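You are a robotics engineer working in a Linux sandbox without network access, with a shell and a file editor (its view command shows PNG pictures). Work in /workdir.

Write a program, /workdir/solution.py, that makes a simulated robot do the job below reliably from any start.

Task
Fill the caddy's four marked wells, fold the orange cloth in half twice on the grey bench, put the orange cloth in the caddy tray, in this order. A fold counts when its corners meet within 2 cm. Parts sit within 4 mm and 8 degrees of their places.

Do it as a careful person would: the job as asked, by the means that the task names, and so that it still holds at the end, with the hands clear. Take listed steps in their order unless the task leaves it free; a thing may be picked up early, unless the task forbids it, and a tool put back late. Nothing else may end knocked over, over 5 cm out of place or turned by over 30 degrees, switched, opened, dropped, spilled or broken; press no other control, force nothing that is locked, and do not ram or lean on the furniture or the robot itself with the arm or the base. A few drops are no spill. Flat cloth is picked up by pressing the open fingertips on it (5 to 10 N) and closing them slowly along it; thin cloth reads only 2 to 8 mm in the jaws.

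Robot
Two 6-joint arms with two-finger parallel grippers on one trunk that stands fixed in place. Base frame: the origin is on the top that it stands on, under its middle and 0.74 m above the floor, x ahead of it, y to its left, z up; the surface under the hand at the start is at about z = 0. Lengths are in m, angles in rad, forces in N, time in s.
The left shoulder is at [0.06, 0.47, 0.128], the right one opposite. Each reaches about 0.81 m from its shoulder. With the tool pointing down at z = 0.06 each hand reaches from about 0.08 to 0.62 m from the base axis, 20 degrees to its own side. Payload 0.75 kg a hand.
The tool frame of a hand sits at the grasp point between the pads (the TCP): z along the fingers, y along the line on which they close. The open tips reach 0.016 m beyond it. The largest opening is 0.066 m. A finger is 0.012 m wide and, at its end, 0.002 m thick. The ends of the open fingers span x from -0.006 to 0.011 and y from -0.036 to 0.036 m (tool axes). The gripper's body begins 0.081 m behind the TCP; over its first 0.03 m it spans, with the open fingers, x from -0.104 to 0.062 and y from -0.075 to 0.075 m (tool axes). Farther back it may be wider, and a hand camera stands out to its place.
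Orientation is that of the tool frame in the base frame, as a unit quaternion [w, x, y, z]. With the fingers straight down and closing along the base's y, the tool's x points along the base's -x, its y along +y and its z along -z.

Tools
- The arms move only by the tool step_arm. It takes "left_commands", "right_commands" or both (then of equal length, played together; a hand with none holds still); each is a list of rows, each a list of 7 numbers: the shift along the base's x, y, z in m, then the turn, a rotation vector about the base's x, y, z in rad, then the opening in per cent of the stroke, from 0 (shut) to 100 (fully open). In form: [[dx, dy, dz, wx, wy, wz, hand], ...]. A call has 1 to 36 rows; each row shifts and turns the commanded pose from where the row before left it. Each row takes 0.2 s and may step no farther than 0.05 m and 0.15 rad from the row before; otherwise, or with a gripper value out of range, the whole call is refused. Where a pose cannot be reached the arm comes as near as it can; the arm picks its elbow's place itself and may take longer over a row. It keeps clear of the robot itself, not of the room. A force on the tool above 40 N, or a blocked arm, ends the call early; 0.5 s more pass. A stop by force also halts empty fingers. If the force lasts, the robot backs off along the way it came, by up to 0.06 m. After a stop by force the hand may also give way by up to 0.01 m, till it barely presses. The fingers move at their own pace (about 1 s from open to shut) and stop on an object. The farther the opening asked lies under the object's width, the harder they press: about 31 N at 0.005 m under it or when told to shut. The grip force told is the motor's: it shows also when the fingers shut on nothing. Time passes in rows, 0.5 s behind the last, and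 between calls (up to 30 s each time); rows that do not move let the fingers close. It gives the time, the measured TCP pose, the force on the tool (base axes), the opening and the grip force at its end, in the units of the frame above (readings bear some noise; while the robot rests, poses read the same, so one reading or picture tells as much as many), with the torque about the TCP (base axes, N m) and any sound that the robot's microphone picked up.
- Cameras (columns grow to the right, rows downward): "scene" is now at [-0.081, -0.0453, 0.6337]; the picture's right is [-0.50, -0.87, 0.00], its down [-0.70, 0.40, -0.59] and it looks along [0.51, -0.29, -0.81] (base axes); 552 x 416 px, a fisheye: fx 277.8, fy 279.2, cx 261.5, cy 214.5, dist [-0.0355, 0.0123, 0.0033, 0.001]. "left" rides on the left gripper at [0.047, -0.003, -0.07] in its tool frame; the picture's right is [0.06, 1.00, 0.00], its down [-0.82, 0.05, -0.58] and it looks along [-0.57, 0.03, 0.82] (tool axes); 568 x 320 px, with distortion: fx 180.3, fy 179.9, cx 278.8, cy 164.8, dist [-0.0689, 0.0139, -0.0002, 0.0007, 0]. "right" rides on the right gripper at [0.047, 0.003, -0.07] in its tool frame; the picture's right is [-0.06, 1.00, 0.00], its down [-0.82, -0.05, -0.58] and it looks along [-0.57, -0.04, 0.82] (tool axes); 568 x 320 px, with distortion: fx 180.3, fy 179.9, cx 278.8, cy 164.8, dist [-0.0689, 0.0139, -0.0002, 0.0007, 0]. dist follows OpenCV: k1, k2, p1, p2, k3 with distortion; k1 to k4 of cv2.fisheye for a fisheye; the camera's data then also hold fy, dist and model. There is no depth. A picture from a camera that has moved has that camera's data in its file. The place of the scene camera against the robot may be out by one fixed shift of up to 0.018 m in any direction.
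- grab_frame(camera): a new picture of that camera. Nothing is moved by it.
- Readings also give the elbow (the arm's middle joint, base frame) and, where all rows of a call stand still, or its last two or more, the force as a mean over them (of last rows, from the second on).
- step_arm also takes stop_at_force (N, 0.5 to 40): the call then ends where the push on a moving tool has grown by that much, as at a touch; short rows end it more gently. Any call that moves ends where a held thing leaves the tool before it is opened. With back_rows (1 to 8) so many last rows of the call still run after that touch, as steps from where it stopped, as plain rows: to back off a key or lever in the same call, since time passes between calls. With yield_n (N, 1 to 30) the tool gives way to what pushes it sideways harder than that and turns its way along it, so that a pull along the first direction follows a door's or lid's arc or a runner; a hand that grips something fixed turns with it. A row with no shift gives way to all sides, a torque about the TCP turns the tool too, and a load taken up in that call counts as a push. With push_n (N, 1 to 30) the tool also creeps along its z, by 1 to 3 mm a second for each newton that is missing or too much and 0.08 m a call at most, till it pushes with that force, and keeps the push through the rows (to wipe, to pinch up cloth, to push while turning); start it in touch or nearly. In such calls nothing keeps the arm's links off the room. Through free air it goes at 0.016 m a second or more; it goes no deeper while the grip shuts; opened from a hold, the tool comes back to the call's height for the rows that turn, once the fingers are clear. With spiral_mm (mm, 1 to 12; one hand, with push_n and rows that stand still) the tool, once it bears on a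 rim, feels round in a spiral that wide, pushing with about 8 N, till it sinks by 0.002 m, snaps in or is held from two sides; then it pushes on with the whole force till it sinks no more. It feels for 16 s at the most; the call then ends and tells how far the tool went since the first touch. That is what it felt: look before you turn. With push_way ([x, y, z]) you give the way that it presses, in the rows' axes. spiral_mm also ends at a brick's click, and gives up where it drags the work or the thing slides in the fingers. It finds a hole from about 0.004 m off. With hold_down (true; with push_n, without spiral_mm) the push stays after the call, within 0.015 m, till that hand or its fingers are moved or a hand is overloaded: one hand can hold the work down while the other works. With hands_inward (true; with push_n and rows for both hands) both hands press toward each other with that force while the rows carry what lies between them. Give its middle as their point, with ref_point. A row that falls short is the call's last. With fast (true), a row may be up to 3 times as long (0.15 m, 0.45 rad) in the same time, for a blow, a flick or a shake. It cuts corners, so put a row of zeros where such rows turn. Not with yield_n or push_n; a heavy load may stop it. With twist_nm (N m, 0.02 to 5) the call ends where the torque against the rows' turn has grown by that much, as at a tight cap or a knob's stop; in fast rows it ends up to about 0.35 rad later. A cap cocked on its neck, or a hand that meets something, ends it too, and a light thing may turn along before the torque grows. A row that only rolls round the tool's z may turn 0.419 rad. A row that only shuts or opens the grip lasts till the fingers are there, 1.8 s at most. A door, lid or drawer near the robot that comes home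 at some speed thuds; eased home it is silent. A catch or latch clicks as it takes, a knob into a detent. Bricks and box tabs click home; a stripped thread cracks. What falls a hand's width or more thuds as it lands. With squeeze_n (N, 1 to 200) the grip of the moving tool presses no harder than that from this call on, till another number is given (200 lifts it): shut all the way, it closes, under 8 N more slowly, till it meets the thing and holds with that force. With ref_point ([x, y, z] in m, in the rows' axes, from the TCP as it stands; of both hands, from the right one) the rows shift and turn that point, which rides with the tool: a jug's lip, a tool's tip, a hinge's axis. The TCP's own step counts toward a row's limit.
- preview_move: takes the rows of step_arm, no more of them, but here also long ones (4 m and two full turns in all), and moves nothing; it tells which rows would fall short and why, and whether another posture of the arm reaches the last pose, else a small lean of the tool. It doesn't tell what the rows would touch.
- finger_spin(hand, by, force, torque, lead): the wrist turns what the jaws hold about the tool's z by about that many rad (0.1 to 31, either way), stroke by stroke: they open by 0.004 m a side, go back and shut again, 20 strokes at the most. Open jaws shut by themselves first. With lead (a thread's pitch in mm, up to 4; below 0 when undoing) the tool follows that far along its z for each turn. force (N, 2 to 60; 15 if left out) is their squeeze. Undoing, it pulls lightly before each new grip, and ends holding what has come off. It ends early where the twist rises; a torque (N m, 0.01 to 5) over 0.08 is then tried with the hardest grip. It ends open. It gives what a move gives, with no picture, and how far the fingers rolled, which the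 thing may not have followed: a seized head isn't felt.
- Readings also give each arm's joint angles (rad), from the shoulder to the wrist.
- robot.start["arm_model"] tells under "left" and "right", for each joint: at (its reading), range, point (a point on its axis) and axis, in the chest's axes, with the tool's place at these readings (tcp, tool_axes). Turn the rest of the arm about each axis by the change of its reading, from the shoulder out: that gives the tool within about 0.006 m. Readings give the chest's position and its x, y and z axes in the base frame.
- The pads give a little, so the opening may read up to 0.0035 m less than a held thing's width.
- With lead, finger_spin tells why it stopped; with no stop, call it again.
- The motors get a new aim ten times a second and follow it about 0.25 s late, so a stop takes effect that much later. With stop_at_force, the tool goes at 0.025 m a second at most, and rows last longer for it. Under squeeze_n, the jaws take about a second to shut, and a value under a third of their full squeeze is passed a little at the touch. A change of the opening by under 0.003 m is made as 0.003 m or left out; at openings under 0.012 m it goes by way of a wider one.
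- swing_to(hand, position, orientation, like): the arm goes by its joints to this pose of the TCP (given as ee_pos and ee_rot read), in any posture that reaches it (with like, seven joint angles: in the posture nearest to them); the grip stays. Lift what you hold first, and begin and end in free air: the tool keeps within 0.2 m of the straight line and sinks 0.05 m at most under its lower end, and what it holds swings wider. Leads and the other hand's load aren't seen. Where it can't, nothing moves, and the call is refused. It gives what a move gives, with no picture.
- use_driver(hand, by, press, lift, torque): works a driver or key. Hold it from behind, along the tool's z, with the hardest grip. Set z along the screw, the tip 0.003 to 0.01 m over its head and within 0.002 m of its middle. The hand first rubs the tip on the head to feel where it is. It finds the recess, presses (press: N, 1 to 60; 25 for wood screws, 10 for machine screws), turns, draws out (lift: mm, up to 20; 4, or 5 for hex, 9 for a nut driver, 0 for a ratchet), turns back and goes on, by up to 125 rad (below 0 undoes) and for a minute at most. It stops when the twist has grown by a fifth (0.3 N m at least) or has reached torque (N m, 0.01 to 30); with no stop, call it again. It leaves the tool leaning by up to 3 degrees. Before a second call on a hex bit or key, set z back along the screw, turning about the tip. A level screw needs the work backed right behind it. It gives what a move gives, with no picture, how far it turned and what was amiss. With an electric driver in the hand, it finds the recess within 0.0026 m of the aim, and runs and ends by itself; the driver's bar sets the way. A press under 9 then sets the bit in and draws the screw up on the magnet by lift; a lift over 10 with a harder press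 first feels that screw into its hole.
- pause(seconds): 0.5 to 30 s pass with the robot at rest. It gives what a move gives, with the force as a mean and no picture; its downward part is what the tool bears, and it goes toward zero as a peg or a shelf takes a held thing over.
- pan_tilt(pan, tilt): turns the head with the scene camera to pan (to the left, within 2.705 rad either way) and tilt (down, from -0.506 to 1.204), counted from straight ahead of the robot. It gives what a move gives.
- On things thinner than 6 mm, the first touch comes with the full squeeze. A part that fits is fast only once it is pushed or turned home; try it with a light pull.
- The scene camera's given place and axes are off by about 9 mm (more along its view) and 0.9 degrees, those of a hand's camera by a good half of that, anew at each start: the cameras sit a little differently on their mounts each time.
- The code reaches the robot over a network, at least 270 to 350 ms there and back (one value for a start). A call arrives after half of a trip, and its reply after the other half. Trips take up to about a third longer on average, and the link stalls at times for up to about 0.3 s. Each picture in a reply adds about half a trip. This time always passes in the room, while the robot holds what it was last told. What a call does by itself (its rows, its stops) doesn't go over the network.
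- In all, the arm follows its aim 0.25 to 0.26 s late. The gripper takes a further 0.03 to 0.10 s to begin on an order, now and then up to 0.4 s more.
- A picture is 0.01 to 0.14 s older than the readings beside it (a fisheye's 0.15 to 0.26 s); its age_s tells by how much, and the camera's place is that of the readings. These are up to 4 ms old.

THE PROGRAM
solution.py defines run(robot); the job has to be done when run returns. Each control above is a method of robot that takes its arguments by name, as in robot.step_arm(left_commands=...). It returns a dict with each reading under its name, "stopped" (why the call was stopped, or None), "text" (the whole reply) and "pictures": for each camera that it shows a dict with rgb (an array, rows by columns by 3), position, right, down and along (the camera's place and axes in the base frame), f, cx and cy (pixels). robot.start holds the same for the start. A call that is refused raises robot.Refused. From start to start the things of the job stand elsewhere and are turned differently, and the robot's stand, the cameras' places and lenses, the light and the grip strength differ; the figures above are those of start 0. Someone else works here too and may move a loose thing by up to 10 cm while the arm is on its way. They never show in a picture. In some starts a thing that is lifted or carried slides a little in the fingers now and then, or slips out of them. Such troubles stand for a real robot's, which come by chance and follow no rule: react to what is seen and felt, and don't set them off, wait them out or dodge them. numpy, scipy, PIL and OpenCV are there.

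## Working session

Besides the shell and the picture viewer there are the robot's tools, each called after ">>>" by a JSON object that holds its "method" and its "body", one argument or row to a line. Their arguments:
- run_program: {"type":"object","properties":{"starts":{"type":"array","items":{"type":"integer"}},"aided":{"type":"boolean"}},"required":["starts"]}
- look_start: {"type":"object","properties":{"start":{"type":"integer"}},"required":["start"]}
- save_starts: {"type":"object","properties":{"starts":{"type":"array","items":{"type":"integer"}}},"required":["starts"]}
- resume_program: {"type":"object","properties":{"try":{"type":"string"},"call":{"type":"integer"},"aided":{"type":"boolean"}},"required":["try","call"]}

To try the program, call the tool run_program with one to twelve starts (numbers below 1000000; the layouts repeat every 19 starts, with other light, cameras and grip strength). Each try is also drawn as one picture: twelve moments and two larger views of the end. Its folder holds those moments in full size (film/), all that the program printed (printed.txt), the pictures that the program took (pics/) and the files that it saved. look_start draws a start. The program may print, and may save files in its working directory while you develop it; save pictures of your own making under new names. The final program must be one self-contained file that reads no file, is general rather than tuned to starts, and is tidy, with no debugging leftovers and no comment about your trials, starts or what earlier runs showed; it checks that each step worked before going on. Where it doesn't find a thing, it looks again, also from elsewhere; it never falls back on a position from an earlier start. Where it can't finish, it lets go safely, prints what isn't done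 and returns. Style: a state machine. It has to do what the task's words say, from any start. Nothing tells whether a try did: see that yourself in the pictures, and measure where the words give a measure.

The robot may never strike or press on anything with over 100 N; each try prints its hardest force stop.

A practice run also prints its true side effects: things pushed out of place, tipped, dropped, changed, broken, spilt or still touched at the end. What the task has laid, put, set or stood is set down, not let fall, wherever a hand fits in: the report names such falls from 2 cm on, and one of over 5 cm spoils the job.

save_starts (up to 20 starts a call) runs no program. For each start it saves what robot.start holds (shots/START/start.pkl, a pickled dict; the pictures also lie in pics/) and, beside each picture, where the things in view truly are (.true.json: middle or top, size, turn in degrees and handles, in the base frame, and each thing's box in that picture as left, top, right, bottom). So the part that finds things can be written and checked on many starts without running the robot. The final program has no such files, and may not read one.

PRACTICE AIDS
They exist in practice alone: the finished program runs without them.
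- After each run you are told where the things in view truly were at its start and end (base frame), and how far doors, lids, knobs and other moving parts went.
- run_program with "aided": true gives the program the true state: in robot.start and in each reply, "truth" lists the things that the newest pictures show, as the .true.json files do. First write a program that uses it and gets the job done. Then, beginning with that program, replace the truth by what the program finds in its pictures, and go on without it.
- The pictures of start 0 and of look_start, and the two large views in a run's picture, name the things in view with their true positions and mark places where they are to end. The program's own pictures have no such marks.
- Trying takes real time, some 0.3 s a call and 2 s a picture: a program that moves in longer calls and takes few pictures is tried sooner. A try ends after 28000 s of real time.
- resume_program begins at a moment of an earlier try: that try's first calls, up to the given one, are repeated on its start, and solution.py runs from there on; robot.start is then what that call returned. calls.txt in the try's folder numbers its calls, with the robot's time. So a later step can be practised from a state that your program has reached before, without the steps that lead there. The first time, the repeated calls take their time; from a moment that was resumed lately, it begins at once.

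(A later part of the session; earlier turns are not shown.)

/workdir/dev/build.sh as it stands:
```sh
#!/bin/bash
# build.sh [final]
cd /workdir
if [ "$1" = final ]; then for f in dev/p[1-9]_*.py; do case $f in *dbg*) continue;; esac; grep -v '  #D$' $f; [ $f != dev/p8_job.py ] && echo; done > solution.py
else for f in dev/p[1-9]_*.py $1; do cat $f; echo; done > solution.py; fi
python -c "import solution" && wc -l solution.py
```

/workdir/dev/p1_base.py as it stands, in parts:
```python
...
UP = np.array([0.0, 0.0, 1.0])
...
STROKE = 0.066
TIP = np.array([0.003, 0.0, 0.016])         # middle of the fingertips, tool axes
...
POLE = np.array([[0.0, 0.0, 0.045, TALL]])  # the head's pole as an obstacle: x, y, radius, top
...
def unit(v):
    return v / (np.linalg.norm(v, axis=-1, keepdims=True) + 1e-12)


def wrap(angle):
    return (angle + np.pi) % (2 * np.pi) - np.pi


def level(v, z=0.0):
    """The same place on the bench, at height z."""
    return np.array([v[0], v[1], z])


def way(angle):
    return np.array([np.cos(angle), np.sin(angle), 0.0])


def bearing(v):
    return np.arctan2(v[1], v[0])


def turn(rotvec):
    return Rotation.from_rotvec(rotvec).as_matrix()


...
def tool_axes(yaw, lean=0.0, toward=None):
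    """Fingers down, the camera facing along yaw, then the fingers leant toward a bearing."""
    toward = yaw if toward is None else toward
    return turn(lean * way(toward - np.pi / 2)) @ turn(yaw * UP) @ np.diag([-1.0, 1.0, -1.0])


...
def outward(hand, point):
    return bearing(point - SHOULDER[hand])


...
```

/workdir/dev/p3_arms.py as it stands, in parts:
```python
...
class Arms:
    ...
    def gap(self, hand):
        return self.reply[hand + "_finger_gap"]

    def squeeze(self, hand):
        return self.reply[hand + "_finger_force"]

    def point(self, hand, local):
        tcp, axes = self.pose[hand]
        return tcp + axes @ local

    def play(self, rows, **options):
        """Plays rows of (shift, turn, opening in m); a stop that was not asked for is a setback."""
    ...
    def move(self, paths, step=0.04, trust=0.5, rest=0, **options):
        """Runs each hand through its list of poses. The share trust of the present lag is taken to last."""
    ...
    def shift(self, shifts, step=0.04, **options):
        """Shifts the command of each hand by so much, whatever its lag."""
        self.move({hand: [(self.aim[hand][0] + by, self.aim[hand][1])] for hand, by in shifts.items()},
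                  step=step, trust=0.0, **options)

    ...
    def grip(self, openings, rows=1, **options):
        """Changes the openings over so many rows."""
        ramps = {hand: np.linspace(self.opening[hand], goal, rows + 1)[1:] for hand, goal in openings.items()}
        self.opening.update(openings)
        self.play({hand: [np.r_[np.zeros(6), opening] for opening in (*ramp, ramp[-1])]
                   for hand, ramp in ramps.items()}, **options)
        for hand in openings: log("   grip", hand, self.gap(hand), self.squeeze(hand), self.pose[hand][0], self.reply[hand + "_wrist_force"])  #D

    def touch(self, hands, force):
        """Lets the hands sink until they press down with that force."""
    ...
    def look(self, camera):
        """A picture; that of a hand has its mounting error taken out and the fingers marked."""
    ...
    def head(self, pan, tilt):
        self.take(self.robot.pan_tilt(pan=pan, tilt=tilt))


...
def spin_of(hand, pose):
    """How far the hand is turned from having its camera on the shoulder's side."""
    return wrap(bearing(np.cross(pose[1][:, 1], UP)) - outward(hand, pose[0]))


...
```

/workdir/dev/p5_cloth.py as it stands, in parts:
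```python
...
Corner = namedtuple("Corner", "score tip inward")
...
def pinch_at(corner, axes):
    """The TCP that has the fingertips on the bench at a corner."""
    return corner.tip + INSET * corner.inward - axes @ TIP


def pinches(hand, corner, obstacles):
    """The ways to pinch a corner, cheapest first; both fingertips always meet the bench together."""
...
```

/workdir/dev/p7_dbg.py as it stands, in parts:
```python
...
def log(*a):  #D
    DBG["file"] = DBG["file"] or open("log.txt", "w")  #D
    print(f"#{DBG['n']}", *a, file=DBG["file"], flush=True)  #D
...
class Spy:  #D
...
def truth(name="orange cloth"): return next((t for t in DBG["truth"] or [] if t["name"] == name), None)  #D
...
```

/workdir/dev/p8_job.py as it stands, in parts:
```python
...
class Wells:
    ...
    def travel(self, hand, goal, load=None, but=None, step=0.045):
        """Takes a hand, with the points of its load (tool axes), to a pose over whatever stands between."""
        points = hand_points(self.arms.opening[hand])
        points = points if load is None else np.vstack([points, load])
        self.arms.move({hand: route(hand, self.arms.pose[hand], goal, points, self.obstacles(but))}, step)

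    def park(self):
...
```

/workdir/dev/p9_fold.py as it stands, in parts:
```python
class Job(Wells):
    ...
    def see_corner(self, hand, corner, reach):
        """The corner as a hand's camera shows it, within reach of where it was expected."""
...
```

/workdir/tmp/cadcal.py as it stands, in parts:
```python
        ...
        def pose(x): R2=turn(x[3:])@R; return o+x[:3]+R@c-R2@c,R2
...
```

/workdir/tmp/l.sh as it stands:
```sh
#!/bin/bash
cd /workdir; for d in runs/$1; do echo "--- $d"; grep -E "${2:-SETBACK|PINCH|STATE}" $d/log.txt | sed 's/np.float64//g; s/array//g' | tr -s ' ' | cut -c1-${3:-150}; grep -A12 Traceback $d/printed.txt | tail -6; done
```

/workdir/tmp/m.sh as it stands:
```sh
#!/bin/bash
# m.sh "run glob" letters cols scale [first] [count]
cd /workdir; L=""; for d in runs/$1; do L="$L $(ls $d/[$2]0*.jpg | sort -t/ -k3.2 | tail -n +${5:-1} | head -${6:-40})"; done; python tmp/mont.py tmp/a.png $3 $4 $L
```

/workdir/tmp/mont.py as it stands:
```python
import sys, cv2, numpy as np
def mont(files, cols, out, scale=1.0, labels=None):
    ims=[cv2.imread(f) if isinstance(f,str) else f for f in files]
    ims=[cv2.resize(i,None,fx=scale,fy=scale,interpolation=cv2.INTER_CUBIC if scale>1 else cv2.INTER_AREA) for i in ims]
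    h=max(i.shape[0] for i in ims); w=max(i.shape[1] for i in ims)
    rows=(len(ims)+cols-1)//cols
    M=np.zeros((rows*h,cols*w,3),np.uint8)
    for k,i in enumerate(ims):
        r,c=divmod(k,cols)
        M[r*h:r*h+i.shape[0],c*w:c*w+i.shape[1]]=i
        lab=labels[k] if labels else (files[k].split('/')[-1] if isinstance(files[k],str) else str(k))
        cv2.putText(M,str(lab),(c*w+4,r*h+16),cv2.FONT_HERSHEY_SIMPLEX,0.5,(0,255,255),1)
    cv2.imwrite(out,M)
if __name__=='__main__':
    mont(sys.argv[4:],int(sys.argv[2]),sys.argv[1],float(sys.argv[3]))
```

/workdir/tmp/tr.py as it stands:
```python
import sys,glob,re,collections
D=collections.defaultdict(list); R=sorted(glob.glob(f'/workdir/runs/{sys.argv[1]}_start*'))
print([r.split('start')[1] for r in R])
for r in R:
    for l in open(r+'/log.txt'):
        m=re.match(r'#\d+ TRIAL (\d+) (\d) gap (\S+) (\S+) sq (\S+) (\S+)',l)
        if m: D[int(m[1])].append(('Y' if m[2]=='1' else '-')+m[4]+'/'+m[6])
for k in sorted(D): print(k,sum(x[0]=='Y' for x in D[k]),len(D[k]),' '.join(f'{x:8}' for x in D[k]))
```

>>> {"method": "run_program", "body": {
  "starts": [0,1,2,3,5,10,13,15],
  "aided": true
}}

```text
start 0: the program ran to its end; ended at 319 s after 189 calls; force stops 0; side effects: none; picture: runs/015_start0/film.png
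truly, at the start (base frame, m): teal caddy middle [0.366, -0.29, 0.014], turned 100.0 degrees; small spray bottle middle [0.309, -0.127, 0.05], turned 103.0 degrees; lens brush middle [0.147, -0.05, 0.048], turned -56.0 degrees; swab tube middle [0.412, -0.039, 0.04], turned 85.0 degrees; air duster can middle [0.234, -0.057, 0.05], turned -129.0 degrees; orange cloth middle [0.376, 0.066, 0.02], its own corners [[0.321, 0.141, 0.009], [0.358, 0.075, 0.003], [0.33, 0.041, 0.01], [0.476, 0.121, 0.001]], 26% lying open; grey bench top [0.341, -0.125, 0.0], turned -90.0 degrees; caddy tray top [0.393, -0.285, 0.004], turned 100.0 degrees; grey panel meter middle [0.406, -0.46, 0.021], turned -90.0 degrees; white panel meter middle [0.326, -0.46, 0.021], turned -90.0 degrees; black panel meter middle [0.246, -0.46, 0.021], turned -90.0 degrees; red mushroom head middle [0.364, -0.538, 0.013], turned -90.0 degrees; black pointer knob middle [0.298, -0.538, 0.01], turned -90.0 degrees; yellow stop collar middle [0.441, -0.543, 0.005], turned -90.0 degrees; blue pointer knob middle [0.237, -0.538, 0.01], turned -90.0 degrees; yellow patch lead middle [0.326, 0.334, 0.003]
truly, at the end (base frame, m): teal caddy middle [0.366, -0.29, 0.014], turned 100.0 degrees; small spray bottle middle [0.309, -0.127, 0.05], turned 103.0 degrees; lens brush middle [0.147, -0.05, 0.048], turned -56.0 degrees; swab tube middle [0.412, -0.039, 0.04], turned 85.0 degrees; air duster can middle [0.234, -0.057, 0.05], turned -129.0 degrees; orange cloth middle [0.488, 0.086, 0.006], its own corners [[0.519, 0.268, 0.003], [0.373, 0.085, 0.003], [0.419, 0.034, 0.006], [0.672, 0.038, 0.001]], 76% lying open; grey bench top [0.341, -0.125, 0.0], turned -90.0 degrees; caddy tray top [0.393,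 -0.285, 0.004], turned 100.0 degrees; black panel meter middle [0.246, -0.46, 0.021], turned -90.0 degrees; white panel meter middle [0.326, -0.46, 0.021], turned -90.0 degrees; blue pointer knob middle [0.237, -0.538, 0.01], turned -90.0 degrees; black pointer knob middle [0.298, -0.538, 0.01], turned -90.0 degrees; red mushroom head middle [0.364, -0.538, 0.013], turned -90.0 degrees; grey panel meter middle [0.406, -0.46, 0.021], turned -90.0 degrees; yellow stop collar middle [0.441, -0.543, 0.005], turned -90.0 degrees

start 1: the program ran to its end; ended at 350 s after 190 calls; force stops 0; side effects: none; picture: runs/015_start1/film.png
truly, at the start (base frame, m): teal caddy middle [0.331, -0.209, 0.014], turned -90.0 degrees; small spray bottle middle [0.506, -0.073, 0.05], turned 97.0 degrees; lens brush middle [0.165, 0.079, 0.048], turned -91.0 degrees; swab tube middle [0.363, 0.021, 0.04], turned -113.0 degrees; air duster can middle [0.18, -0.006, 0.05], turned 16.0 degrees; orange cloth middle [0.342, 0.165, 0.018], its own corners [[0.298, 0.245, 0.008], [0.333, 0.169, 0.001], [0.292, 0.124, 0.022], [0.395, 0.254, 0.001]], 27% lying open; grey bench top [0.341, -0.025, 0.0], turned -90.0 degrees; caddy tray top [0.303, -0.209, 0.004], turned -90.0 degrees; white panel meter middle [0.326, -0.36, 0.021], turned -90.0 degrees; black panel meter middle [0.246, -0.36, 0.021], turned -90.0 degrees; grey panel meter middle [0.406, -0.36, 0.021], turned -90.0 degrees; red mushroom head middle [0.364, -0.438, 0.013], turned -90.0 degrees; black pointer knob middle [0.298, -0.438, 0.01], turned -90.0 degrees; blue pointer knob middle [0.237, -0.438, 0.01], turned -90.0 degrees; yellow stop collar middle [0.441, -0.443, 0.005], turned -90.0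 degrees; yellow patch lead middle [0.326, 0.434, 0.003]
truly, at the end (base frame, m): teal caddy middle [0.331, -0.209, 0.014], turned -90.0 degrees; small spray bottle middle [0.506, -0.073, 0.05], turned 97.0 degrees; lens brush middle [0.165, 0.079, 0.048], turned -91.0 degrees; swab tube middle [0.363, 0.021, 0.04], turned -113.0 degrees; air duster can middle [0.18, -0.006, 0.05], turned 16.0 degrees; orange cloth middle [0.348, 0.232, 0.015], its own corners [[0.258, 0.227, 0.009], [0.343, 0.202, 0.003], [0.366, 0.154, 0.019], [0.325, 0.368, 0.011]], 29% lying open; grey bench top [0.341, -0.025, 0.0], turned -90.0 degrees; caddy tray top [0.303, -0.209, 0.004], turned -90.0 degrees; yellow patch lead middle [0.324, 0.439, 0.007]; purple patch lead middle [0.238, 0.434, 0.003]; yellow network plug middle [0.327, 0.569, 0.007], turned -147.0 degrees; yellow network plug middle [0.291, 0.578, 0.007], turned 15.0 degrees; purple network plug middle [0.259, 0.569, 0.007], turned 0.0 degrees; blue pointer knob middle [0.237, -0.438, 0.01], turned -90.0 degrees; purple network plug middle [0.217, 0.569, 0.007], turned 0.0 degrees; black pointer knob middle [0.298, -0.438, 0.01], turned -90.0 degrees

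start 2: the program ran to its end; ended at 324 s after 188 calls; force stops 2, the hardest at 66 N; side effects: none; picture: runs/015_start2/film.png
truly, at the start (base frame, m): teal caddy middle [0.348, -0.215, 0.014], turned -91.0 degrees; small spray bottle middle [0.213, 0.121, 0.05], turned -128.0 degrees; lens brush middle [0.494, -0.028, 0.048], turned 159.0 degrees; swab tube middle [0.298, -0.034, 0.04], turned 46.0 degrees; air duster can middle [0.218, -0.021, 0.05], turned -30.0 degrees; orange cloth middle [0.363, 0.215, 0.019], its own corners [[0.291, 0.273, 0.012], [0.35, 0.22, 0.001], [0.323, 0.176, 0.025], [0.419, 0.305, 0.001]], 29% lying open; grey bench top [0.341, -0.025, 0.0], turned -90.0 degrees; caddy tray top [0.321, -0.214, 0.004], turned -91.0 degrees; white panel meter middle [0.326, -0.36, 0.021], turned -90.0 degrees; black panel meter middle [0.246, -0.36, 0.021], turned -90.0 degrees; grey panel meter middle [0.406, -0.36, 0.021], turned -90.0 degrees; yellow patch lead middle [0.325, 0.434, 0.003]; red mushroom head middle [0.364, -0.438, 0.013], turned -90.0 degrees; black pointer knob middle [0.298, -0.438, 0.01], turned -90.0 degrees; purple patch lead middle [0.237, 0.434, 0.003]; blue pointer knob middle [0.237, -0.438, 0.01], turned -90.0 degrees
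truly, at the end (base frame, m): teal caddy middle [0.348, -0.215, 0.014], turned -91.0 degrees; small spray bottle middle [0.213, 0.121, 0.05], turned -128.0 degrees; lens brush middle [0.494, -0.028, 0.048], turned 159.0 degrees; swab tube middle [0.298, -0.034, 0.04], turned 46.0 degrees; air duster can middle [0.218, -0.021, 0.05], turned -30.0 degrees; orange cloth middle [0.365, 0.27, 0.018], its own corners [[0.289, 0.254, 0.006], [0.352, 0.226, 0.003], [0.38, 0.211, 0.036], [0.316, 0.398, 0.009]], 30% lying open; grey bench top [0.341, -0.025, 0.0], turned -90.0 degrees; caddy tray top [0.321, -0.214, 0.004], turned -91.0 degrees; yellow patch lead middle [0.349, 0.436, 0.004]; purple patch lead middle [0.237, 0.434, 0.003]; yellow network plug middle [0.297, 0.554, 0.007], turned 4.0 degrees; purple network plug middle [0.259, 0.57, 0.007], turned 0.0 degrees; purple network plug middle [0.217, 0.57, 0.007], turned 0.0 degrees; blue pointer knob middle [0.237, -0.438, 0.01], turned -90.0 degrees; black pointer knob middle [0.298, -0.438, 0.01], turned -90.0 degrees; black panel meter middle [0.246, -0.36, 0.021], turned -90.0 degrees

start 3: the program ran to its end; ended at 332 s after 193 calls; force stops 0; side effects: none; picture: runs/015_start3/film.png
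truly, at the start (base frame, m): teal caddy middle [0.516, -0.179, 0.014], turned 108.0 degrees; small spray bottle middle [0.201, -0.143, 0.05], turned -166.0 degrees; lens brush middle [0.18, -0.049, 0.048], turned 2.0 degrees; swab tube middle [0.533, -0.012, 0.04], turned 11.0 degrees; air duster can middle [0.358, 0.005, 0.05], turned -92.0 degrees; orange cloth middle [0.323, 0.14, 0.02], its own corners [[0.249, 0.206, 0.016], [0.293, 0.138, 0.003], [0.28, 0.088, 0.001], [0.392, 0.219, 0.001]], 27% lying open; grey bench top [0.341, -0.025, 0.0], turned -90.0 degrees; caddy tray top [0.542, -0.171, 0.004], turned 108.0 degrees; grey panel meter middle [0.406, -0.36, 0.021], turned -90.0 degrees; white panel meter middle [0.326, -0.36, 0.021], turned -90.0 degrees; black panel meter middle [0.246, -0.36, 0.021], turned -90.0 degrees; red mushroom head middle [0.364, -0.438, 0.013], turned -90.0 degrees; black pointer knob middle [0.298, -0.438, 0.01], turned -90.0 degrees; yellow stop collar middle [0.441, -0.443, 0.005], turned -90.0 degrees; blue pointer knob middle [0.237, -0.438, 0.01], turned -90.0 degrees; yellow patch lead middle [0.325, 0.434, 0.003]
truly, at the end (base frame, m): teal caddy middle [0.516, -0.179, 0.014], turned 108.0 degrees; small spray bottle middle [0.201, -0.143, 0.05], turned -166.0 degrees; lens brush middle [0.18, -0.049, 0.048], turned 2.0 degrees; swab tube middle [0.533, -0.012, 0.04], turned 11.0 degrees; air duster can middle [0.358, 0.005, 0.05], turned -92.0 degrees; orange cloth middle [0.355, 0.245, 0.012], its own corners [[0.227, 0.275, 0.002], [0.299, 0.147, 0.003], [0.38, 0.157, 0.008], [0.436, 0.388, 0.015]], 47% lying open; grey bench top [0.341, -0.025, 0.0], turned -90.0 degrees; caddy tray top [0.542, -0.171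, 0.004], turned 108.0 degrees; yellow patch lead middle [0.325, 0.434, 0.003]; purple patch lead middle [0.237, 0.434, 0.003]; yellow network plug middle [0.347, 0.57, 0.007], turned 0.0 degrees; yellow network plug middle [0.305, 0.57, 0.007], turned 0.0 degrees; blue pointer knob middle [0.237, -0.438, 0.01], turned -90.0 degrees; black pointer knob middle [0.298, -0.438, 0.01], turned -90.0 degrees; purple network plug middle [0.259, 0.57, 0.007], turned 0.0 degrees; black panel meter middle [0.246, -0.36, 0.021], turned -90.0 degrees

start 5: the program ran to its end; ended at 327 s after 188 calls; force stops 0; side effects: none; picture: runs/015_start5/film.png
truly, at the start (base frame, m): teal caddy middle [0.449, -0.206, 0.014], turned -92.0 degrees; small spray bottle middle [0.387, -0.007, 0.05], turned 25.0 degrees; lens brush middle [0.494, -0.052, 0.048], turned 148.0 degrees; swab tube middle [0.448, 0.084, 0.04], turned 126.0 degrees; air duster can middle [0.182, -0.18, 0.05], turned -43.0 degrees; orange cloth middle [0.29, 0.153, 0.018], its own corners [[0.251, 0.25, 0.025], [0.272, 0.165, 0.001], [0.245, 0.1, 0.018], [0.325, 0.253, 0.001]], 28% lying open; grey bench top [0.341, -0.025, 0.0], turned -90.0 degrees; caddy tray top [0.422, -0.205, 0.004], turned -92.0 degrees; white panel meter middle [0.326, -0.36, 0.021], turned -90.0 degrees; black panel meter middle [0.246, -0.36, 0.021], turned -90.0 degrees; grey panel meter middle [0.406, -0.36, 0.021], turned -90.0 degrees; black pointer knob middle [0.298, -0.438, 0.01], turned -90.0 degrees; red mushroom head middle [0.364, -0.438, 0.013], turned -90.0 degrees; blue pointer knob middle [0.237, -0.438, 0.01], turned -90.0 degrees; yellow patch lead middle [0.325, 0.434, 0.003]; purple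 patch lead middle [0.237, 0.434, 0.003]
truly, at the end (base frame, m): teal caddy middle [0.449, -0.206, 0.014], turned -92.0 degrees; small spray bottle middle [0.387, -0.007, 0.05], turned 25.0 degrees; lens brush middle [0.494, -0.052, 0.048], turned 148.0 degrees; swab tube middle [0.448, 0.084, 0.04], turned 126.0 degrees; air duster can middle [0.182, -0.18, 0.05], turned -43.0 degrees; orange cloth middle [0.28, 0.203, 0.016], its own corners [[0.171, 0.244, 0.002], [0.268, 0.177, 0.001], [0.311, 0.127, 0.011], [0.217, 0.316, 0.001]], 33% lying open; grey bench top [0.341, -0.025, 0.0], turned -90.0 degrees; caddy tray top [0.422, -0.205, 0.004], turned -92.0 degrees; purple patch lead middle [0.237, 0.434, 0.003]; yellow patch lead middle [0.325, 0.434, 0.003]; blue pointer knob middle [0.237, -0.438, 0.01], turned -90.0 degrees; black pointer knob middle [0.298, -0.438, 0.01], turned -90.0 degrees; black panel meter middle [0.246, -0.36, 0.021], turned -90.0 degrees; purple network plug middle [0.217, 0.57, 0.007], turned 0.0 degrees; purple network plug middle [0.259, 0.57, 0.007], turned 0.0 degrees; red mushroom head middle [0.364, -0.438, 0.013], turned -90.0 degrees

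start 10: the program ran to its end; ended at 328 s after 182 calls; force stops 0; side effects: none; picture: runs/015_start10/film.png
truly, at the start (base frame, m): teal caddy middle [0.433, -0.151, 0.014], turned 77.0 degrees; small spray bottle middle [0.457, 0.091, 0.05], turned 85.0 degrees; lens brush middle [0.229, -0.024, 0.048], turned 118.0 degrees; swab tube middle [0.326, 0.013, 0.04], turned 76.0 degrees; air duster can middle [0.192, 0.044, 0.05], turned -169.0 degrees; orange cloth middle [0.395, 0.181, 0.017], its own corners [[0.3, 0.232, 0.005], [0.365, 0.179, 0.001], [0.414, 0.127, 0.039], [0.449, 0.285, 0.001]], 33% lying open; grey bench top [0.341, -0.025, 0.0], turned -90.0 degrees; caddy tray top [0.459, -0.157, 0.004], turned 77.0 degrees; white panel meter middle [0.326, -0.36, 0.021], turned -90.0 degrees; grey panel meter middle [0.406, -0.36, 0.021], turned -90.0 degrees; black panel meter middle [0.246, -0.36, 0.021], turned -90.0 degrees; red mushroom head middle [0.364, -0.438, 0.013], turned -90.0 degrees; black pointer knob middle [0.298, -0.438, 0.01], turned -90.0 degrees; blue pointer knob middle [0.237, -0.438, 0.01], turned -90.0 degrees; yellow stop collar middle [0.441, -0.443, 0.005], turned -90.0 degrees; yellow patch lead middle [0.325, 0.434, 0.003]
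truly, at the end (base frame, m): teal caddy middle [0.433, -0.151, 0.014], turned 77.0 degrees; small spray bottle middle [0.457, 0.091, 0.05], turned 85.0 degrees; lens brush middle [0.229, -0.024, 0.048], turned 118.0 degrees; swab tube middle [0.326, 0.013, 0.04], turned 76.0 degrees; air duster can middle [0.192, 0.044, 0.05], turned -169.0 degrees; orange cloth middle [0.503, 0.207, 0.006], its own corners [[0.542, 0.391, 0.001], [0.393, 0.218, 0.001], [0.447, 0.105, 0.053], [0.684, 0.152, 0.001]], 80% lying open; grey bench top [0.341, -0.025, 0.0], turned -90.0 degrees; caddy tray top [0.459, -0.157, 0.004], turned 77.0 degrees; blue pointer knob middle [0.237, -0.438, 0.01], turned -90.0 degrees; black pointer knob middle [0.298, -0.438, 0.01], turned -90.0 degrees; black panel meter middle [0.246, -0.36, 0.021], turned -90.0 degrees; red mushroom head middle [0.364, -0.438, 0.013], turned -90.0 degrees; white panel meter middle [0.326, -0.36, 0.021], turned -90.0 degrees; grey panel meter middle [0.406, -0.36, 0.021], turned -90.0 degrees; yellow stop collar middle [0.441, -0.443, 0.005], turned -90.0 degrees; leaflet middle [0.595, -0.65, 0.133], turned -90.0 degrees

start 13: the program ran to its end; ended at 308 s after 182 calls; force stops 1, the hardest at 47 N; side effects: none; picture: runs/015_start13/film.png
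truly, at the start (base frame, m): teal caddy middle [0.327, -0.2, 0.014], turned -80.0 degrees; small spray bottle middle [0.532, -0.025, 0.05], turned 106.0 degrees; lens brush middle [0.347, -0.007, 0.048], turned 149.0 degrees; swab tube middle [0.129, 0.016, 0.04], turned 85.0 degrees; air duster can middle [0.246, 0.084, 0.05], turned -63.0 degrees; orange cloth middle [0.363, 0.21, 0.019], its own corners [[0.277, 0.269, 0.035], [0.343, 0.215, 0.001], [0.331, 0.155, 0.029], [0.383, 0.319, 0.001]], 29% lying open; grey bench top [0.341, -0.025, 0.0], turned -90.0 degrees; caddy tray top [0.3, -0.205, 0.004], turned -80.0 degrees; white panel meter middle [0.326, -0.36, 0.021], turned -90.0 degrees; grey panel meter middle [0.406, -0.36, 0.021], turned -90.0 degrees; black panel meter middle [0.246, -0.36, 0.021], turned -90.0 degrees; red mushroom head middle [0.364, -0.438, 0.013], turned -90.0 degrees; black pointer knob middle [0.298, -0.438, 0.01], turned -90.0 degrees; blue pointer knob middle [0.237, -0.438, 0.01], turned -90.0 degrees; yellow patch lead middle [0.326, 0.434, 0.003]; yellow stop collar middle [0.441, -0.443, 0.005], turned -90.0 degrees
truly, at the end (base frame, m): teal caddy middle [0.327, -0.2, 0.014], turned -80.0 degrees; small spray bottle middle [0.532, -0.025, 0.05], turned 106.0 degrees; lens brush middle [0.347, -0.007, 0.048], turned 149.0 degrees; swab tube middle [0.129, 0.016, 0.04], turned 85.0 degrees; air duster can middle [0.246, 0.084, 0.05], turned -63.0 degrees; orange cloth middle [0.352, 0.306, 0.014], its own corners [[0.225, 0.285, 0.001], [0.347, 0.233, 0.003], [0.392, 0.235, 0.017], [0.345, 0.472, 0.009]], 41% lying open; grey bench top [0.341, -0.025, 0.0], turned -90.0 degrees; caddy tray top [0.3, -0.205,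 0.004], turned -80.0 degrees; yellow patch lead middle [0.307, 0.43, 0.003]; yellow network plug middle [0.314, 0.557, 0.007], turned -2.0 degrees; purple patch lead middle [0.238, 0.434, 0.003]; yellow network plug middle [0.296, 0.573, 0.007], turned 4.0 degrees; purple network plug middle [0.259, 0.569, 0.007], turned 0.0 degrees; purple network plug middle [0.217, 0.569, 0.007], turned 0.0 degrees; red network plug middle [0.347, 0.651, 0.007], turned -180.0 degrees; red network plug middle [0.305, 0.651, 0.007], turned -180.0 degrees

start 15: the program ran to its end; ended at 236 s after 139 calls; force stops 6, the hardest at 48 N; side effects: none; picture: runs/015_start15/film.png
truly, at the start (base frame, m): teal caddy middle [0.395, -0.271, 0.014], turned -77.0 degrees; small spray bottle middle [0.394, -0.099, 0.05], turned 68.0 degrees; lens brush middle [0.18, -0.262, 0.048], turned 64.0 degrees; swab tube middle [0.214, -0.124, 0.04], turned 91.0 degrees; air duster can middle [0.206, -0.189, 0.05], turned 176.0 degrees; orange cloth middle [0.371, 0.09, 0.018], its own corners [[0.28, 0.131, 0.017], [0.322, 0.093, 0.001], [0.361, 0.042, 0.017], [0.425, 0.198, 0.001]], 32% lying open; grey bench top [0.341, -0.125, 0.0], turned -90.0 degrees; caddy tray top [0.368, -0.277, 0.004], turned -77.0 degrees; yellow network plug middle [0.347, 0.469, 0.007], turned 0.0 degrees; yellow network plug middle [0.305, 0.469, 0.007], turned 0.0 degrees; red network plug middle [0.347, 0.551, 0.007], turned -180.0 degrees; patch chart middle [0.615, 0.51, 0.133], turned -90.0 degrees; red network plug middle [0.305, 0.551, 0.007], turned -180.0 degrees; white panel meter middle [0.326, -0.46, 0.021], turned -90.0 degrees; purple network plug middle [0.259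, 0.469, 0.007], turned 0.0 degrees; black panel meter middle [0.246, -0.46, 0.021], turned -90.0 degrees
truly, at the end (base frame, m): teal caddy middle [0.395, -0.271, 0.014], turned -77.0 degrees; small spray bottle middle [0.394, -0.099, 0.05], turned 68.0 degrees; lens brush middle [0.18, -0.262, 0.048], turned 64.0 degrees; swab tube middle [0.214, -0.124, 0.04], turned 91.0 degrees; air duster can middle [0.206, -0.189, 0.05], turned 176.0 degrees; orange cloth middle [0.371, 0.148, 0.013], its own corners [[0.283, 0.11, 0.012], [0.328, 0.1, 0.001], [0.542, 0.117, 0.001], [0.355, 0.299, 0.001]], 56% lying open; grey bench top [0.341, -0.125, 0.0], turned -90.0 degrees; caddy tray top [0.368, -0.277, 0.004], turned -77.0 degrees; yellow patch lead middle [0.325, 0.334, 0.003]; purple patch lead middle [0.238, 0.334, 0.003]; yellow network plug middle [0.347, 0.469, 0.007], turned 0.0 degrees; yellow network plug middle [0.305, 0.47, 0.007], turned 0.0 degrees; black panel meter middle [0.246, -0.46, 0.021], turned -90.0 degrees; purple network plug middle [0.259, 0.469, 0.007], turned 0.0 degrees; white panel meter middle [0.326, -0.46, 0.021], turned -90.0 degrees; blue pointer knob middle [0.237, -0.538, 0.01], turned -90.0 degrees
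```

```bash
cd /workdir; python tmp/tr.py 015; tmp/l.sh '015_start[25]' "TRIAL|SETB|nocorner"
```

```text
['0', '1', '10', '13', '15', '2', '3', '5']
0 2 8 -0.0/0   Y2.4/4   -0.0/26  -0.0/21  -0.0/25  Y1.8/33  -1.8/13  -0.0/26 
1 13 16 -2.2/31  Y2.8/31  Y1.5/24  Y2.4/24  -0.0/26  -0.0/26  Y2.5/26  Y2.5/26  Y1.9/32  Y1.9/32  Y3.2/6   Y2.0/33  Y2.7/25  Y2.2/25  Y2.3/33  Y2.3/33 
2 7 8 Y2.2/9   Y2.6/18  -0.0/20  Y2.7/26  Y8.5/11  Y2.4/33  Y8.3/21  Y2.6/21 
3 5 8 -0.0/24  Y1.9/24  -0.0/26  Y2.9/5   -1.8/32  Y1.8/33  Y2.9/9   Y2.6/10 
4 5 8 -0.0/24  Y2.0/24  -0.0/26  Y2.2/26  -0.0/25  Y2.4/18  Y6.6/14  Y2.0/13 
5 6 8 -0.0/24  Y1.9/8   -0.0/26  Y3.4/26  Y1.8/13  Y1.2/33  Y2.9/25  Y2.0/33 
6 3 7 -0.0/24  Y1.9/24  -0.0/26  Y2.2/24  -0.0/26  Y1.6/25  -0.0/26 
7 3 5 -0.0/24  Y3.6/26  Y0.0/25  Y1.9/8   -0.0/25 
8 1 7 -0.0/24  -0.0/19  -0.0/25  Y2.2/26  -0.0/25  -0.0/19  -0.0/26 
9 4 8 -0.0/24  -0.9/0   -0.0/25  Y2.2/26  Y0.0/25  Y2.4/11  -0.0/18  Y1.4/33 
10 5 8 -0.0/24  Y2.6/6   -0.0/26  Y2.2/26  Y2.6/12  Y2.4/14  -1.9/25  Y1.7/33 
11 3 7 -0.0/24  -0.0/19  -0.0/26  Y2.8/10  Y0.0/26  Y2.1/3   -0.0/26 
12 3 7 -0.0/24  -0.0/19  -0.0/26  Y1.8/7   Y2.8/33  Y2.1/10  -0.0/26 
13 1 7 -0.0/25  -0.0/6   -0.0/25  Y2.2/26  -0.0/26  -0.0/20  -0.0/26 
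14 4 7 -0.0/23  Y2.0/24  -0.0/26  Y2.7/26  Y9.8/32  -0.0/19  Y1.7/33 
15 4 6 -0.0/23  Y2.9/24  -0.0/5   Y2.6/24  Y0.0/17  Y1.7/33 
--- runs/015_start2
#12 TRIAL 1 1 gap 8.0 3.2 sq 22 6 stop 0 tip [-23. 14.] slid [ 13. -11. -19.] z 16.3 tilt -0.5 sc 0.91
#25 TRIAL 0 1 gap 1.8 1.8 sq 34 33 stop 1 tip [-9. 8.] slid [ 5. -12. -3.] z 16.5 tilt -1.6 sc 0.58
#37 TRIAL 1 1 gap 2.0 2.0 sq 33 33 stop 0 tip [-27. 4.] slid [12. -2. -4.] z 16.4 tilt -1.0 sc 0.60
#48 TRIAL 2 1 gap 2.4 2.4 sq 33 33 stop 0 tip [-26. -1.] slid [ 11. 3. -17.] z 16.6 tilt -1.5 sc 0.56
#59 TRIAL 3 1 gap 1.8 1.8 sq 33 33 stop 0 tip [-24. 6.] slid [ 5. -4. -10.] z 16.9 tilt -1.6 sc 0.38
#71 TRIAL 4 1 gap 2.4 2.4 sq 18 18 stop 0 tip [-16. 11.] slid [ 4. -9. -9.] z 17.1 tilt -2.5 sc 0.17
#82 TRIAL 5 1 gap 1.2 1.2 sq 33 33 stop 0 tip [-16. 9.] slid [ 1. -8. -2.] z 16.9 tilt -1.2 sc 0.65
#94 TRIAL 6 0 gap 0.0 0.0 sq 26 26 stop 0 tip [-25. 3.] slid [ 0. -2. 0.] z 26.4 tilt -2.4 sc 0.90
#96 SETBACK stopped in row 1 (left hand): the force on the tool passed its limit at 50 N (the readings are from after the stop); the commanded pose is
#98 SETBACK stopped in row 2 (left hand): the force on the tool passed its limit at 66 N (the readings are from after the stop); the commanded pose is
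#109 TRIAL 8 0 gap 0.0 0.0 sq 25 25 stop 1 tip [-23. 5.] slid [ 1. 2. -1.] z 24.1 tilt 0.6 sc 0.90
#120 TRIAL 9 1 gap 2.4 2.4 sq 11 11 stop 0 tip [-16. 27.] slid [ 4. -10. -5.] z 17.7 tilt -2.0 sc 0.81
#131 TRIAL 10 1 gap 2.4 2.4 sq 15 14 stop 0 tip [20. 31.] slid [ -9. -15. -7.] z 17.7 tilt -1.0 sc 0.46
#140 TRIAL 11 1 gap 0.0 0.0 sq 26 26 stop 0 tip [-7. 5.] slid [-3. 2. 5.] z 26.6 tilt -0.6 sc 0.53
#152 TRIAL 12 1 gap 2.8 2.8 sq 32 33 stop 0 tip [-16. 0.] slid [1. 5. 2.] z 16.6 tilt -1.8 sc 0.89
#163 TRIAL 13 0 gap 1.8 0.0 sq 0 26 stop 0 tip [-14. 14.] slid [ 0. 9. -0.] z 18.5 tilt -0.8 sc 0.13
#174 TRIAL 14 1 gap 10.0 9.8 sq 32 32 stop 0 tip [-18. 4.] slid [ 10. -3. -16.] z 17.9 tilt -0.6 sc 0.87
#185 TRIAL 15 1 gap 8.0 2.6 sq 4 24 stop 0 tip [-7. 11.] slid [ 2. -16. 5.] z 16.5 tilt -0.6 sc 0.07
--- runs/015_start5
#12 TRIAL 1 1 gap 2.3 2.3 sq 32 33 stop 0 tip [ 34. -28.] slid [-3. 14. 0.] z 17.4 tilt 0.2 sc 0.92
#24 TRIAL 0 0 gap 0.0 0.0 sq 26 26 stop 0 tip [26. -9.] slid [-3. -4. -6.] z 17.4 tilt 1.3 sc 0.87
#35 TRIAL 1 1 gap 2.3 2.3 sq 33 33 stop 0 tip [34. 1.] slid [ -7. -0. -15.] z 17.3 tilt 0.4 sc 0.72
#47 TRIAL 2 1 gap 2.6 2.6 sq 22 21 stop 0 tip [43. -2.] slid [-20. -3. -26.] z 17.2 tilt 0.4 sc 0.79
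#58 TRIAL 3 1 gap 2.6 2.6 sq 11 10 stop 0 tip [36. -7.] slid [1. 4. 8.] z 17.5 tilt 0.5 sc 0.38
#69 TRIAL 4 1 gap 2.3 2.0 sq 14 13 stop 0 tip [ 26. -10.] slid [-3. 3. -8.] z 17.3 tilt 0.9 sc 0.35
#80 TRIAL 5 1 gap 2.0 2.0 sq 33 33 stop 0 tip [29. -0.] slid [ 1. -1. -0.] z 17.6 tilt 0.4 sc 0.85
#91 TRIAL 6 0 gap 1.7 0.0 sq 0 26 stop 0 tip [24. -4.] slid [0. 1. 0.] z 17.7 tilt 0.3 sc 0.31
#102 TRIAL 7 0 gap 0.0 0.0 sq 26 25 stop 0 tip [28. -0.] slid [ -1. -11. 1.] z 18.3 tilt -3.3 sc 0.81
#113 TRIAL 8 0 gap 0.0 0.0 sq 26 26 stop 0 tip [27. -7.] slid [-4. 13. 1.] z 18.1 tilt 3.8 sc 0.71
#123 TRIAL 9 1 gap 1.4 1.4 sq 33 33 stop 0 tip [29. 24.] slid [-3. -8. 0.] z 17.4 tilt -0.2 sc 0.71
#133 TRIAL 10 1 gap 1.7 1.7 sq 33 33 stop 0 tip [ 5. 34.] slid [ 1. -14. 0.] z 17.4 tilt -1.1 sc 0.62
#143 TRIAL 11 0 gap 0.0 0.0 sq 25 26 stop 0 tip [30. -2.] slid [-9. -7. -5.] z 19.0 tilt 0.1 sc 0.54
#154 TRIAL 12 0 gap 0.0 0.0 sq 26 26 stop 0 tip [27. -5.] slid [-2. -9. -6.] z 18.1 tilt 0.1 sc 0.79
#164 TRIAL 13 0 gap 0.0 0.0 sq 26 26 stop 0 tip [25. 0.] slid [ 1. -2. -0.] z 17.4 tilt -0.1 sc 0.77
#175 TRIAL 14 1 gap 1.7 1.7 sq 33 33 stop 0 tip [29. -1.] slid [-8. -0. -8.] z 18.1 tilt -0.0 sc 0.88
#185 TRIAL 15 1 gap 1.7 1.7 sq 33 33 stop 0 tip [25. -1.] slid [-8. 4. -4.] z 16.9 tilt -0.0 sc 0.78
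```

```bash
cd /workdir; tmp/l.sh '015_start*0' "TRIAL|SETB|nocorner"; tmp/m.sh '015_start*[0-35]' l 6 0.5
```

```text
--- runs/015_start0
#12 TRIAL 1 0 gap 2.2 2.2 sq 31 31 stop 0 tip [-25. 11.] slid [-0. -6. 0.] z 16.5 tilt -0.2 sc 0.93
#23 TRIAL 0 0 gap 0.0 0.0 sq 2 0 stop 0 tip [-17. 10.] slid [ 0. -15. 0.] z 17.0 tilt -1.8 sc 0.78
#34 TRIAL 1 1 gap 4.3 2.8 sq 4 31 stop 0 tip [-26. -2.] slid [ 7. 3. -15.] z 17.0 tilt -0.9 sc 0.75
#47 TRIAL 2 1 gap 2.2 2.2 sq 9 9 stop 0 tip [-27. -1.] slid [ 10. -4. -11.] z 17.4 tilt -2.2 sc 0.14
#53 nocorner
#59 TRIAL 3 0 gap 0.0 0.0 sq 24 24 stop 0 tip [-37. -27.] slid [ 3. -18. 1.] z 17.3 tilt -2.3 sc 0.00
#70 TRIAL 4 0 gap 0.0 0.0 sq 24 24 stop 0 tip [-16. -11.] slid [ 1. -18. 2.] z 18.1 tilt -6.1 sc 0.83
#80 TRIAL 5 0 gap 0.0 0.0 sq 24 24 stop 0 tip [-18. -1.] slid [ 0. -19. 2.] z 19.0 tilt -6.9 sc 0.86
#91 TRIAL 6 0 gap 0.0 0.0 sq 24 24 stop 0 tip [-15. -0.] slid [ -1. -16. 4.] z 20.3 tilt -12.8 sc 0.79
#102 TRIAL 7 0 gap 0.0 0.0 sq 24 24 stop 0 tip [-16. 1.] slid [ 0. -17. 5.] z 21.3 tilt -16.1 sc 0.90
#112 TRIAL 8 0 gap 0.0 0.0 sq 24 24 stop 0 tip [-13. 4.] slid [ -1. -13. 5.] z 22.4 tilt -18.6 sc 0.81
#124 TRIAL 9 0 gap 0.0 0.0 sq 24 24 stop 1 tip [-15. 21.] slid [-6. -6. 3.] z 18.5 tilt -1.3 sc 0.90
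#134 TRIAL 10 0 gap 0.0 0.0 sq 24 24 stop 0 tip [ 8. 23.] slid [-3. 12. 6.] z 22.5 tilt 19.2 sc 0.89
#146 TRIAL 11 0 gap 0.0 0.0 sq 24 24 stop 0 tip [-14. 1.] slid [ -3. -14. 5.] z 21.8 tilt -11.1 sc 0.81
#156 TRIAL 12 0 gap 0.0 0.0 sq 24 24 stop 0 tip [-5. 10.] slid [ 1. -9. 6.] z 23.8 tilt -32.1 sc 0.77
#165 TRIAL 13 0 gap 0.0 0.0 sq 24 25 stop 0 tip [4. 9.] slid [0. 0. 0.] z 29.3 tilt -20.6 sc 0.77
#176 TRIAL 14 0 gap 0.0 0.0 sq 23 23 stop 0 tip [-2. 8.] slid [ 5. -18. 4.] z 25.1 tilt -19.1 sc 0.73
#186 TRIAL 15 0 gap 0.0 0.0 sq 23 23 stop 0 tip [5. 9.] slid [ 5. -5. -0.] z 26.9 tilt -20.9 sc 0.73
--- runs/015_start10
#12 TRIAL 1 0 gap 0.0 0.0 sq 26 26 stop 0 tip [30. -9.] slid [-1. 18. 0.] z 18.2 tilt 0.4 sc 0.91
#23 TRIAL 0 0 gap 0.0 0.0 sq 25 26 stop 0 tip [22. 3.] slid [ 0. 14. 0.] z 18.0 tilt 0.7 sc 0.85
#34 TRIAL 1 0 gap 0.0 0.0 sq 26 26 stop 0 tip [32. 5.] slid [-3. 27. 1.] z 18.7 tilt 1.1 sc 0.94
#45 TRIAL 2 0 gap 0.0 0.0 sq 19 20 stop 0 tip [38. 13.] slid [-7. 35. 0.] z 19.0 tilt 0.7 sc 0.97
#56 TRIAL 3 0 gap 0.0 0.0 sq 26 26 stop 0 tip [34. 12.] slid [-1. 16. 0.] z 17.6 tilt 0.9 sc 0.95
#67 TRIAL 4 0 gap 0.0 0.0 sq 26 26 stop 0 tip [25. 5.] slid [ 0. 16. 0.] z 17.8 tilt 1.4 sc 0.85
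#78 TRIAL 5 0 gap 0.0 0.0 sq 26 26 stop 0 tip [23. 7.] slid [-1. 11. 0.] z 17.7 tilt 0.4 sc 0.79
#89 TRIAL 6 0 gap 0.0 0.0 sq 26 26 stop 0 tip [25. 4.] slid [ 0. 19. 1.] z 17.7 tilt 1.9 sc 0.79
#99 SETBACK stopped in row 3 (left hand): the held thing left the tool; the commanded pose is now the measured one
#108 TRIAL 8 0 gap 0.0 0.0 sq 26 25 stop 0 tip [23. 2.] slid [ 2. 14. 1.] z 17.8 tilt 4.8 sc 0.59
#118 TRIAL 9 0 gap 0.0 0.0 sq 26 25 stop 0 tip [24. 26.] slid [-3. 18. 0.] z 17.6 tilt 0.6 sc 0.64
#128 TRIAL 10 0 gap 0.0 0.0 sq 25 26 stop 0 tip [-5. 31.] slid [-0. 16. -1.] z 18.6 tilt 4.3 sc 0.91
#137 TRIAL 11 0 gap 0.0 0.0 sq 26 26 stop 0 tip [22. -1.] slid [ 2. 15. 4.] z 19.9 tilt 13.9 sc 0.94
#147 TRIAL 12 0 gap 0.0 0.0 sq 26 26 stop 0 tip [20. 7.] slid [ 2. 11. -0.] z 22.7 tilt 0.3 sc 0.94
#158 TRIAL 13 0 gap 0.0 0.0 sq 25 25 stop 0 tip [16. 2.] slid [0. 7. 1.] z 15.9 tilt 8.1 sc 0.93
#169 TRIAL 14 0 gap 0.0 0.0 sq 26 26 stop 0 tip [19. 3.] slid [-2. 21. 2.] z 16.5 tilt 6.7 sc 0.88
#179 TRIAL 15 0 gap 0.0 0.0 sq 6 5 stop 0 tip [15. 4.] slid [0. 6. 1.] z 16.9 tilt 8.5 sc 0.92ls: cannot access 'runs/015_start10/[l]0*.jpg': No such file or directory
```

View /workdir/tmp/a.png

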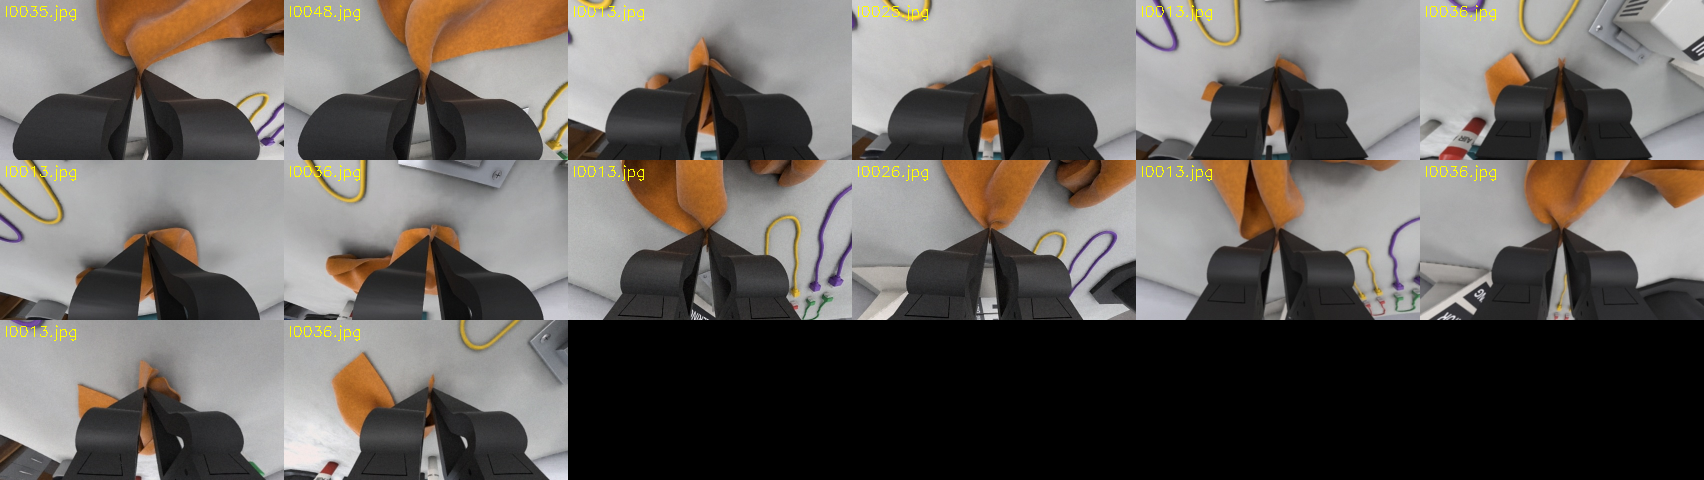

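```bash
cd /workdir; cat > dev/x_pinch.py <<'E'
def rock(arms, hand, angle, F=7, n=2, rest=3):
    aim, axes = arms.aim[hand]; w = angle * unit(level(axes[:, 0])); new = turn(w) @ axes
    d = (axes - new) @ TIP
    arms.play({hand: [np.r_[d / n, w / n, arms.opening[hand]]] * n + [np.r_[np.zeros(6), arms.opening[hand]]] * rest}, push_n=F, push_way=[0, 0, -1])
    arms.aim[hand] = (arms.pose[hand][0] - 0.008 * UP, new)
    return arms.pose[hand][1][2, 1], arms.point(hand, TIP)[2]

def study(job, variants, hand="left", index=3):
    arms = job.arms
    job.park(); arms.head(0.25, 1.05); arms.look("scene")
    t = truth(); home = tip = level(np.array(t["own_corners"][index])); corner = Corner(1, tip, unit(level(np.array(t["centre"]) - tip)))
    plan = pinches(hand, corner, POLE)[0]
    flip = np.pi if plan.axes[:, 0] @ corner.inward > 0 else 0
    job.travel(hand, (pinch_at(corner, plan.axes) + 0.08 * UP, plan.axes))
    home = home - np.array([0.04, 0.0, 0]) * (home[0] > 0.4)
    for k, v in variants:
        v = dict(dict(o=0.045, i=0.03, F=7, skew=0, lean=0, style="A"), **v)
        arms.opening[hand] = STROKE
        tip = level(np.array(truth()["own_corners"][index]))
        yaw = bearing(corner.inward) + flip
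        if abs(wrap(yaw + v["skew"] - outward(hand, tip))) > abs(wrap(yaw - v["skew"] - outward(hand, tip))): v["skew"] *= -1
        axes = tool_axes(yaw + v["skew"], v["lean"])
        try:
            seen = []
            for h in (0.1, 0.03):
                arms.move({hand: [(tip + v["i"] * corner.inward - axes @ TIP + h * axes[:, 2] / axes[2, 2], axes)]}, 0.03, 1.0, squeeze_n=200)
                try: corner = job.see_corner(hand, Corner(1, tip, corner.inward), 0.035)
                except Setback: log("nocorner"); corner = Corner(0, tip, corner.inward)
                seen.append(np.r_[corner.tip[:2], arms.pose[hand][0][2]])
            slope = (seen[0] - seen[1])[:2] / (seen[0] - seen[1])[2]
            goal = corner.tip + v["i"] * corner.inward - axes @ TIP
            arms.opening[hand] = v["o"]
            a0 = turn(0.1 * unit(level(axes[:, 0]))) @ axes
            arms.move({hand: [(goal + (axes - a0) @ TIP + 0.008 * UP, a0)]}, 0.01, 1.0, rest=1)
            arms.touch([hand], v["F"])
            s1, z1 = arms.pose[hand][1][2, 1], arms.point(hand, TIP)[2]
            s2, z2 = rock(arms, hand, -0.2)
            half = v["o"] / 2 + 0.001
            s0 = (s1 + s2) / 2 + (z2 - z1) / (2 * half) * np.sign(s1 - s2)
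            s0c = np.clip(s0, -0.13, 0.13)
            s3, z3 = rock(arms, hand, -0.2 * (s0c - s2) / (s2 - s1))
            before = np.array(truth()["own_corners"][index]); tcp, R = arms.pose[hand]
            log("LEVEL", "s1 %.1f s2 %.1f s0 %.1f s3 %.1f" % tuple(np.degrees([s1, s2, s0, s3])), "z %.1f %.1f %.1f" % (1000 * z1, 1000 * z2, 1000 * z3), "vis %.1f" % np.degrees(slope @ R[:2, 1]), "spin %.0f" % np.degrees(spin_of(hand, (tcp, R))), "visarm", np.degrees([slope @ way(outward(hand, tcp) + a)[:2] for a in (0, np.pi / 2)]).round(1))
            stop = 0; o = v["o"]
            ops = dict(A=list(np.linspace(o, 0.012, 7)[1:]) + [0, 0], B=[0, 0], C=[0, 0], D=list(np.linspace(o, 0.012, 7)[1:]) + [0, 0])[v["style"]]
            for ops in (ops, [0, 0]):
                try: arms.opening[hand] = 0; arms.play({hand: [np.r_[np.zeros(6), x] for x in ops]}, push_n=v["F"], push_way=[0, 0, -1], **(dict(squeeze_n=30) if v["style"] in "BD" else {})); break
                except Setback: stop = 1
            g0, s0 = arms.gap(hand), arms.squeeze(hand); mid = np.array(truth()["own_corners"][index])
            back = home - level(mid); back *= min(1, 0.03 / np.linalg.norm(back))
            arms.shift({hand: 0.045 * UP + back}, 0.015)
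            after = np.array(truth()["own_corners"][index]); ok = arms.gap(hand) > 0.0007
            log("TRIAL", k, int(ok), "gap %.1f %.1f sq %.0f %.0f" % (1000 * g0, 1000 * arms.gap(hand), s0, arms.squeeze(hand)), v["style"], "stop", stop, "tip", (1000 * (before - tcp) @ R).round(0)[:2], "slid", (1000 * (mid - before) @ R).round(0), "up %.0f" % (1000 * after[2]), "sc %.2f" % corner.score)
            arms.shift({hand: -0.022 * UP - 0.01 * corner.inward}, 0.015)
            arms.grip({hand: 0.04})
        except Setback as e: log("SETBACK", e)
        arms.shift({hand: 0.02 * UP})

def run(robot):
    robot = Spy(robot); job = Job(robot)
    V = [dict(style="A"), dict(style="B"), dict(style="C"), dict(style="D"), dict(i=0.024, style="A"), dict(o=0.06, i=0.02, style="B"), dict(o=0.04, i=0.02, style="D"),
         dict(skew=0.78, i=0.04, style="B"), dict(o=0.03, i=0.024, style="D"), dict(lean=0.3, style="B")]
    study(job, list(enumerate(V)))
E
dev/build.sh dev/x_pinch.py
```

```text
1540 solution.py
```

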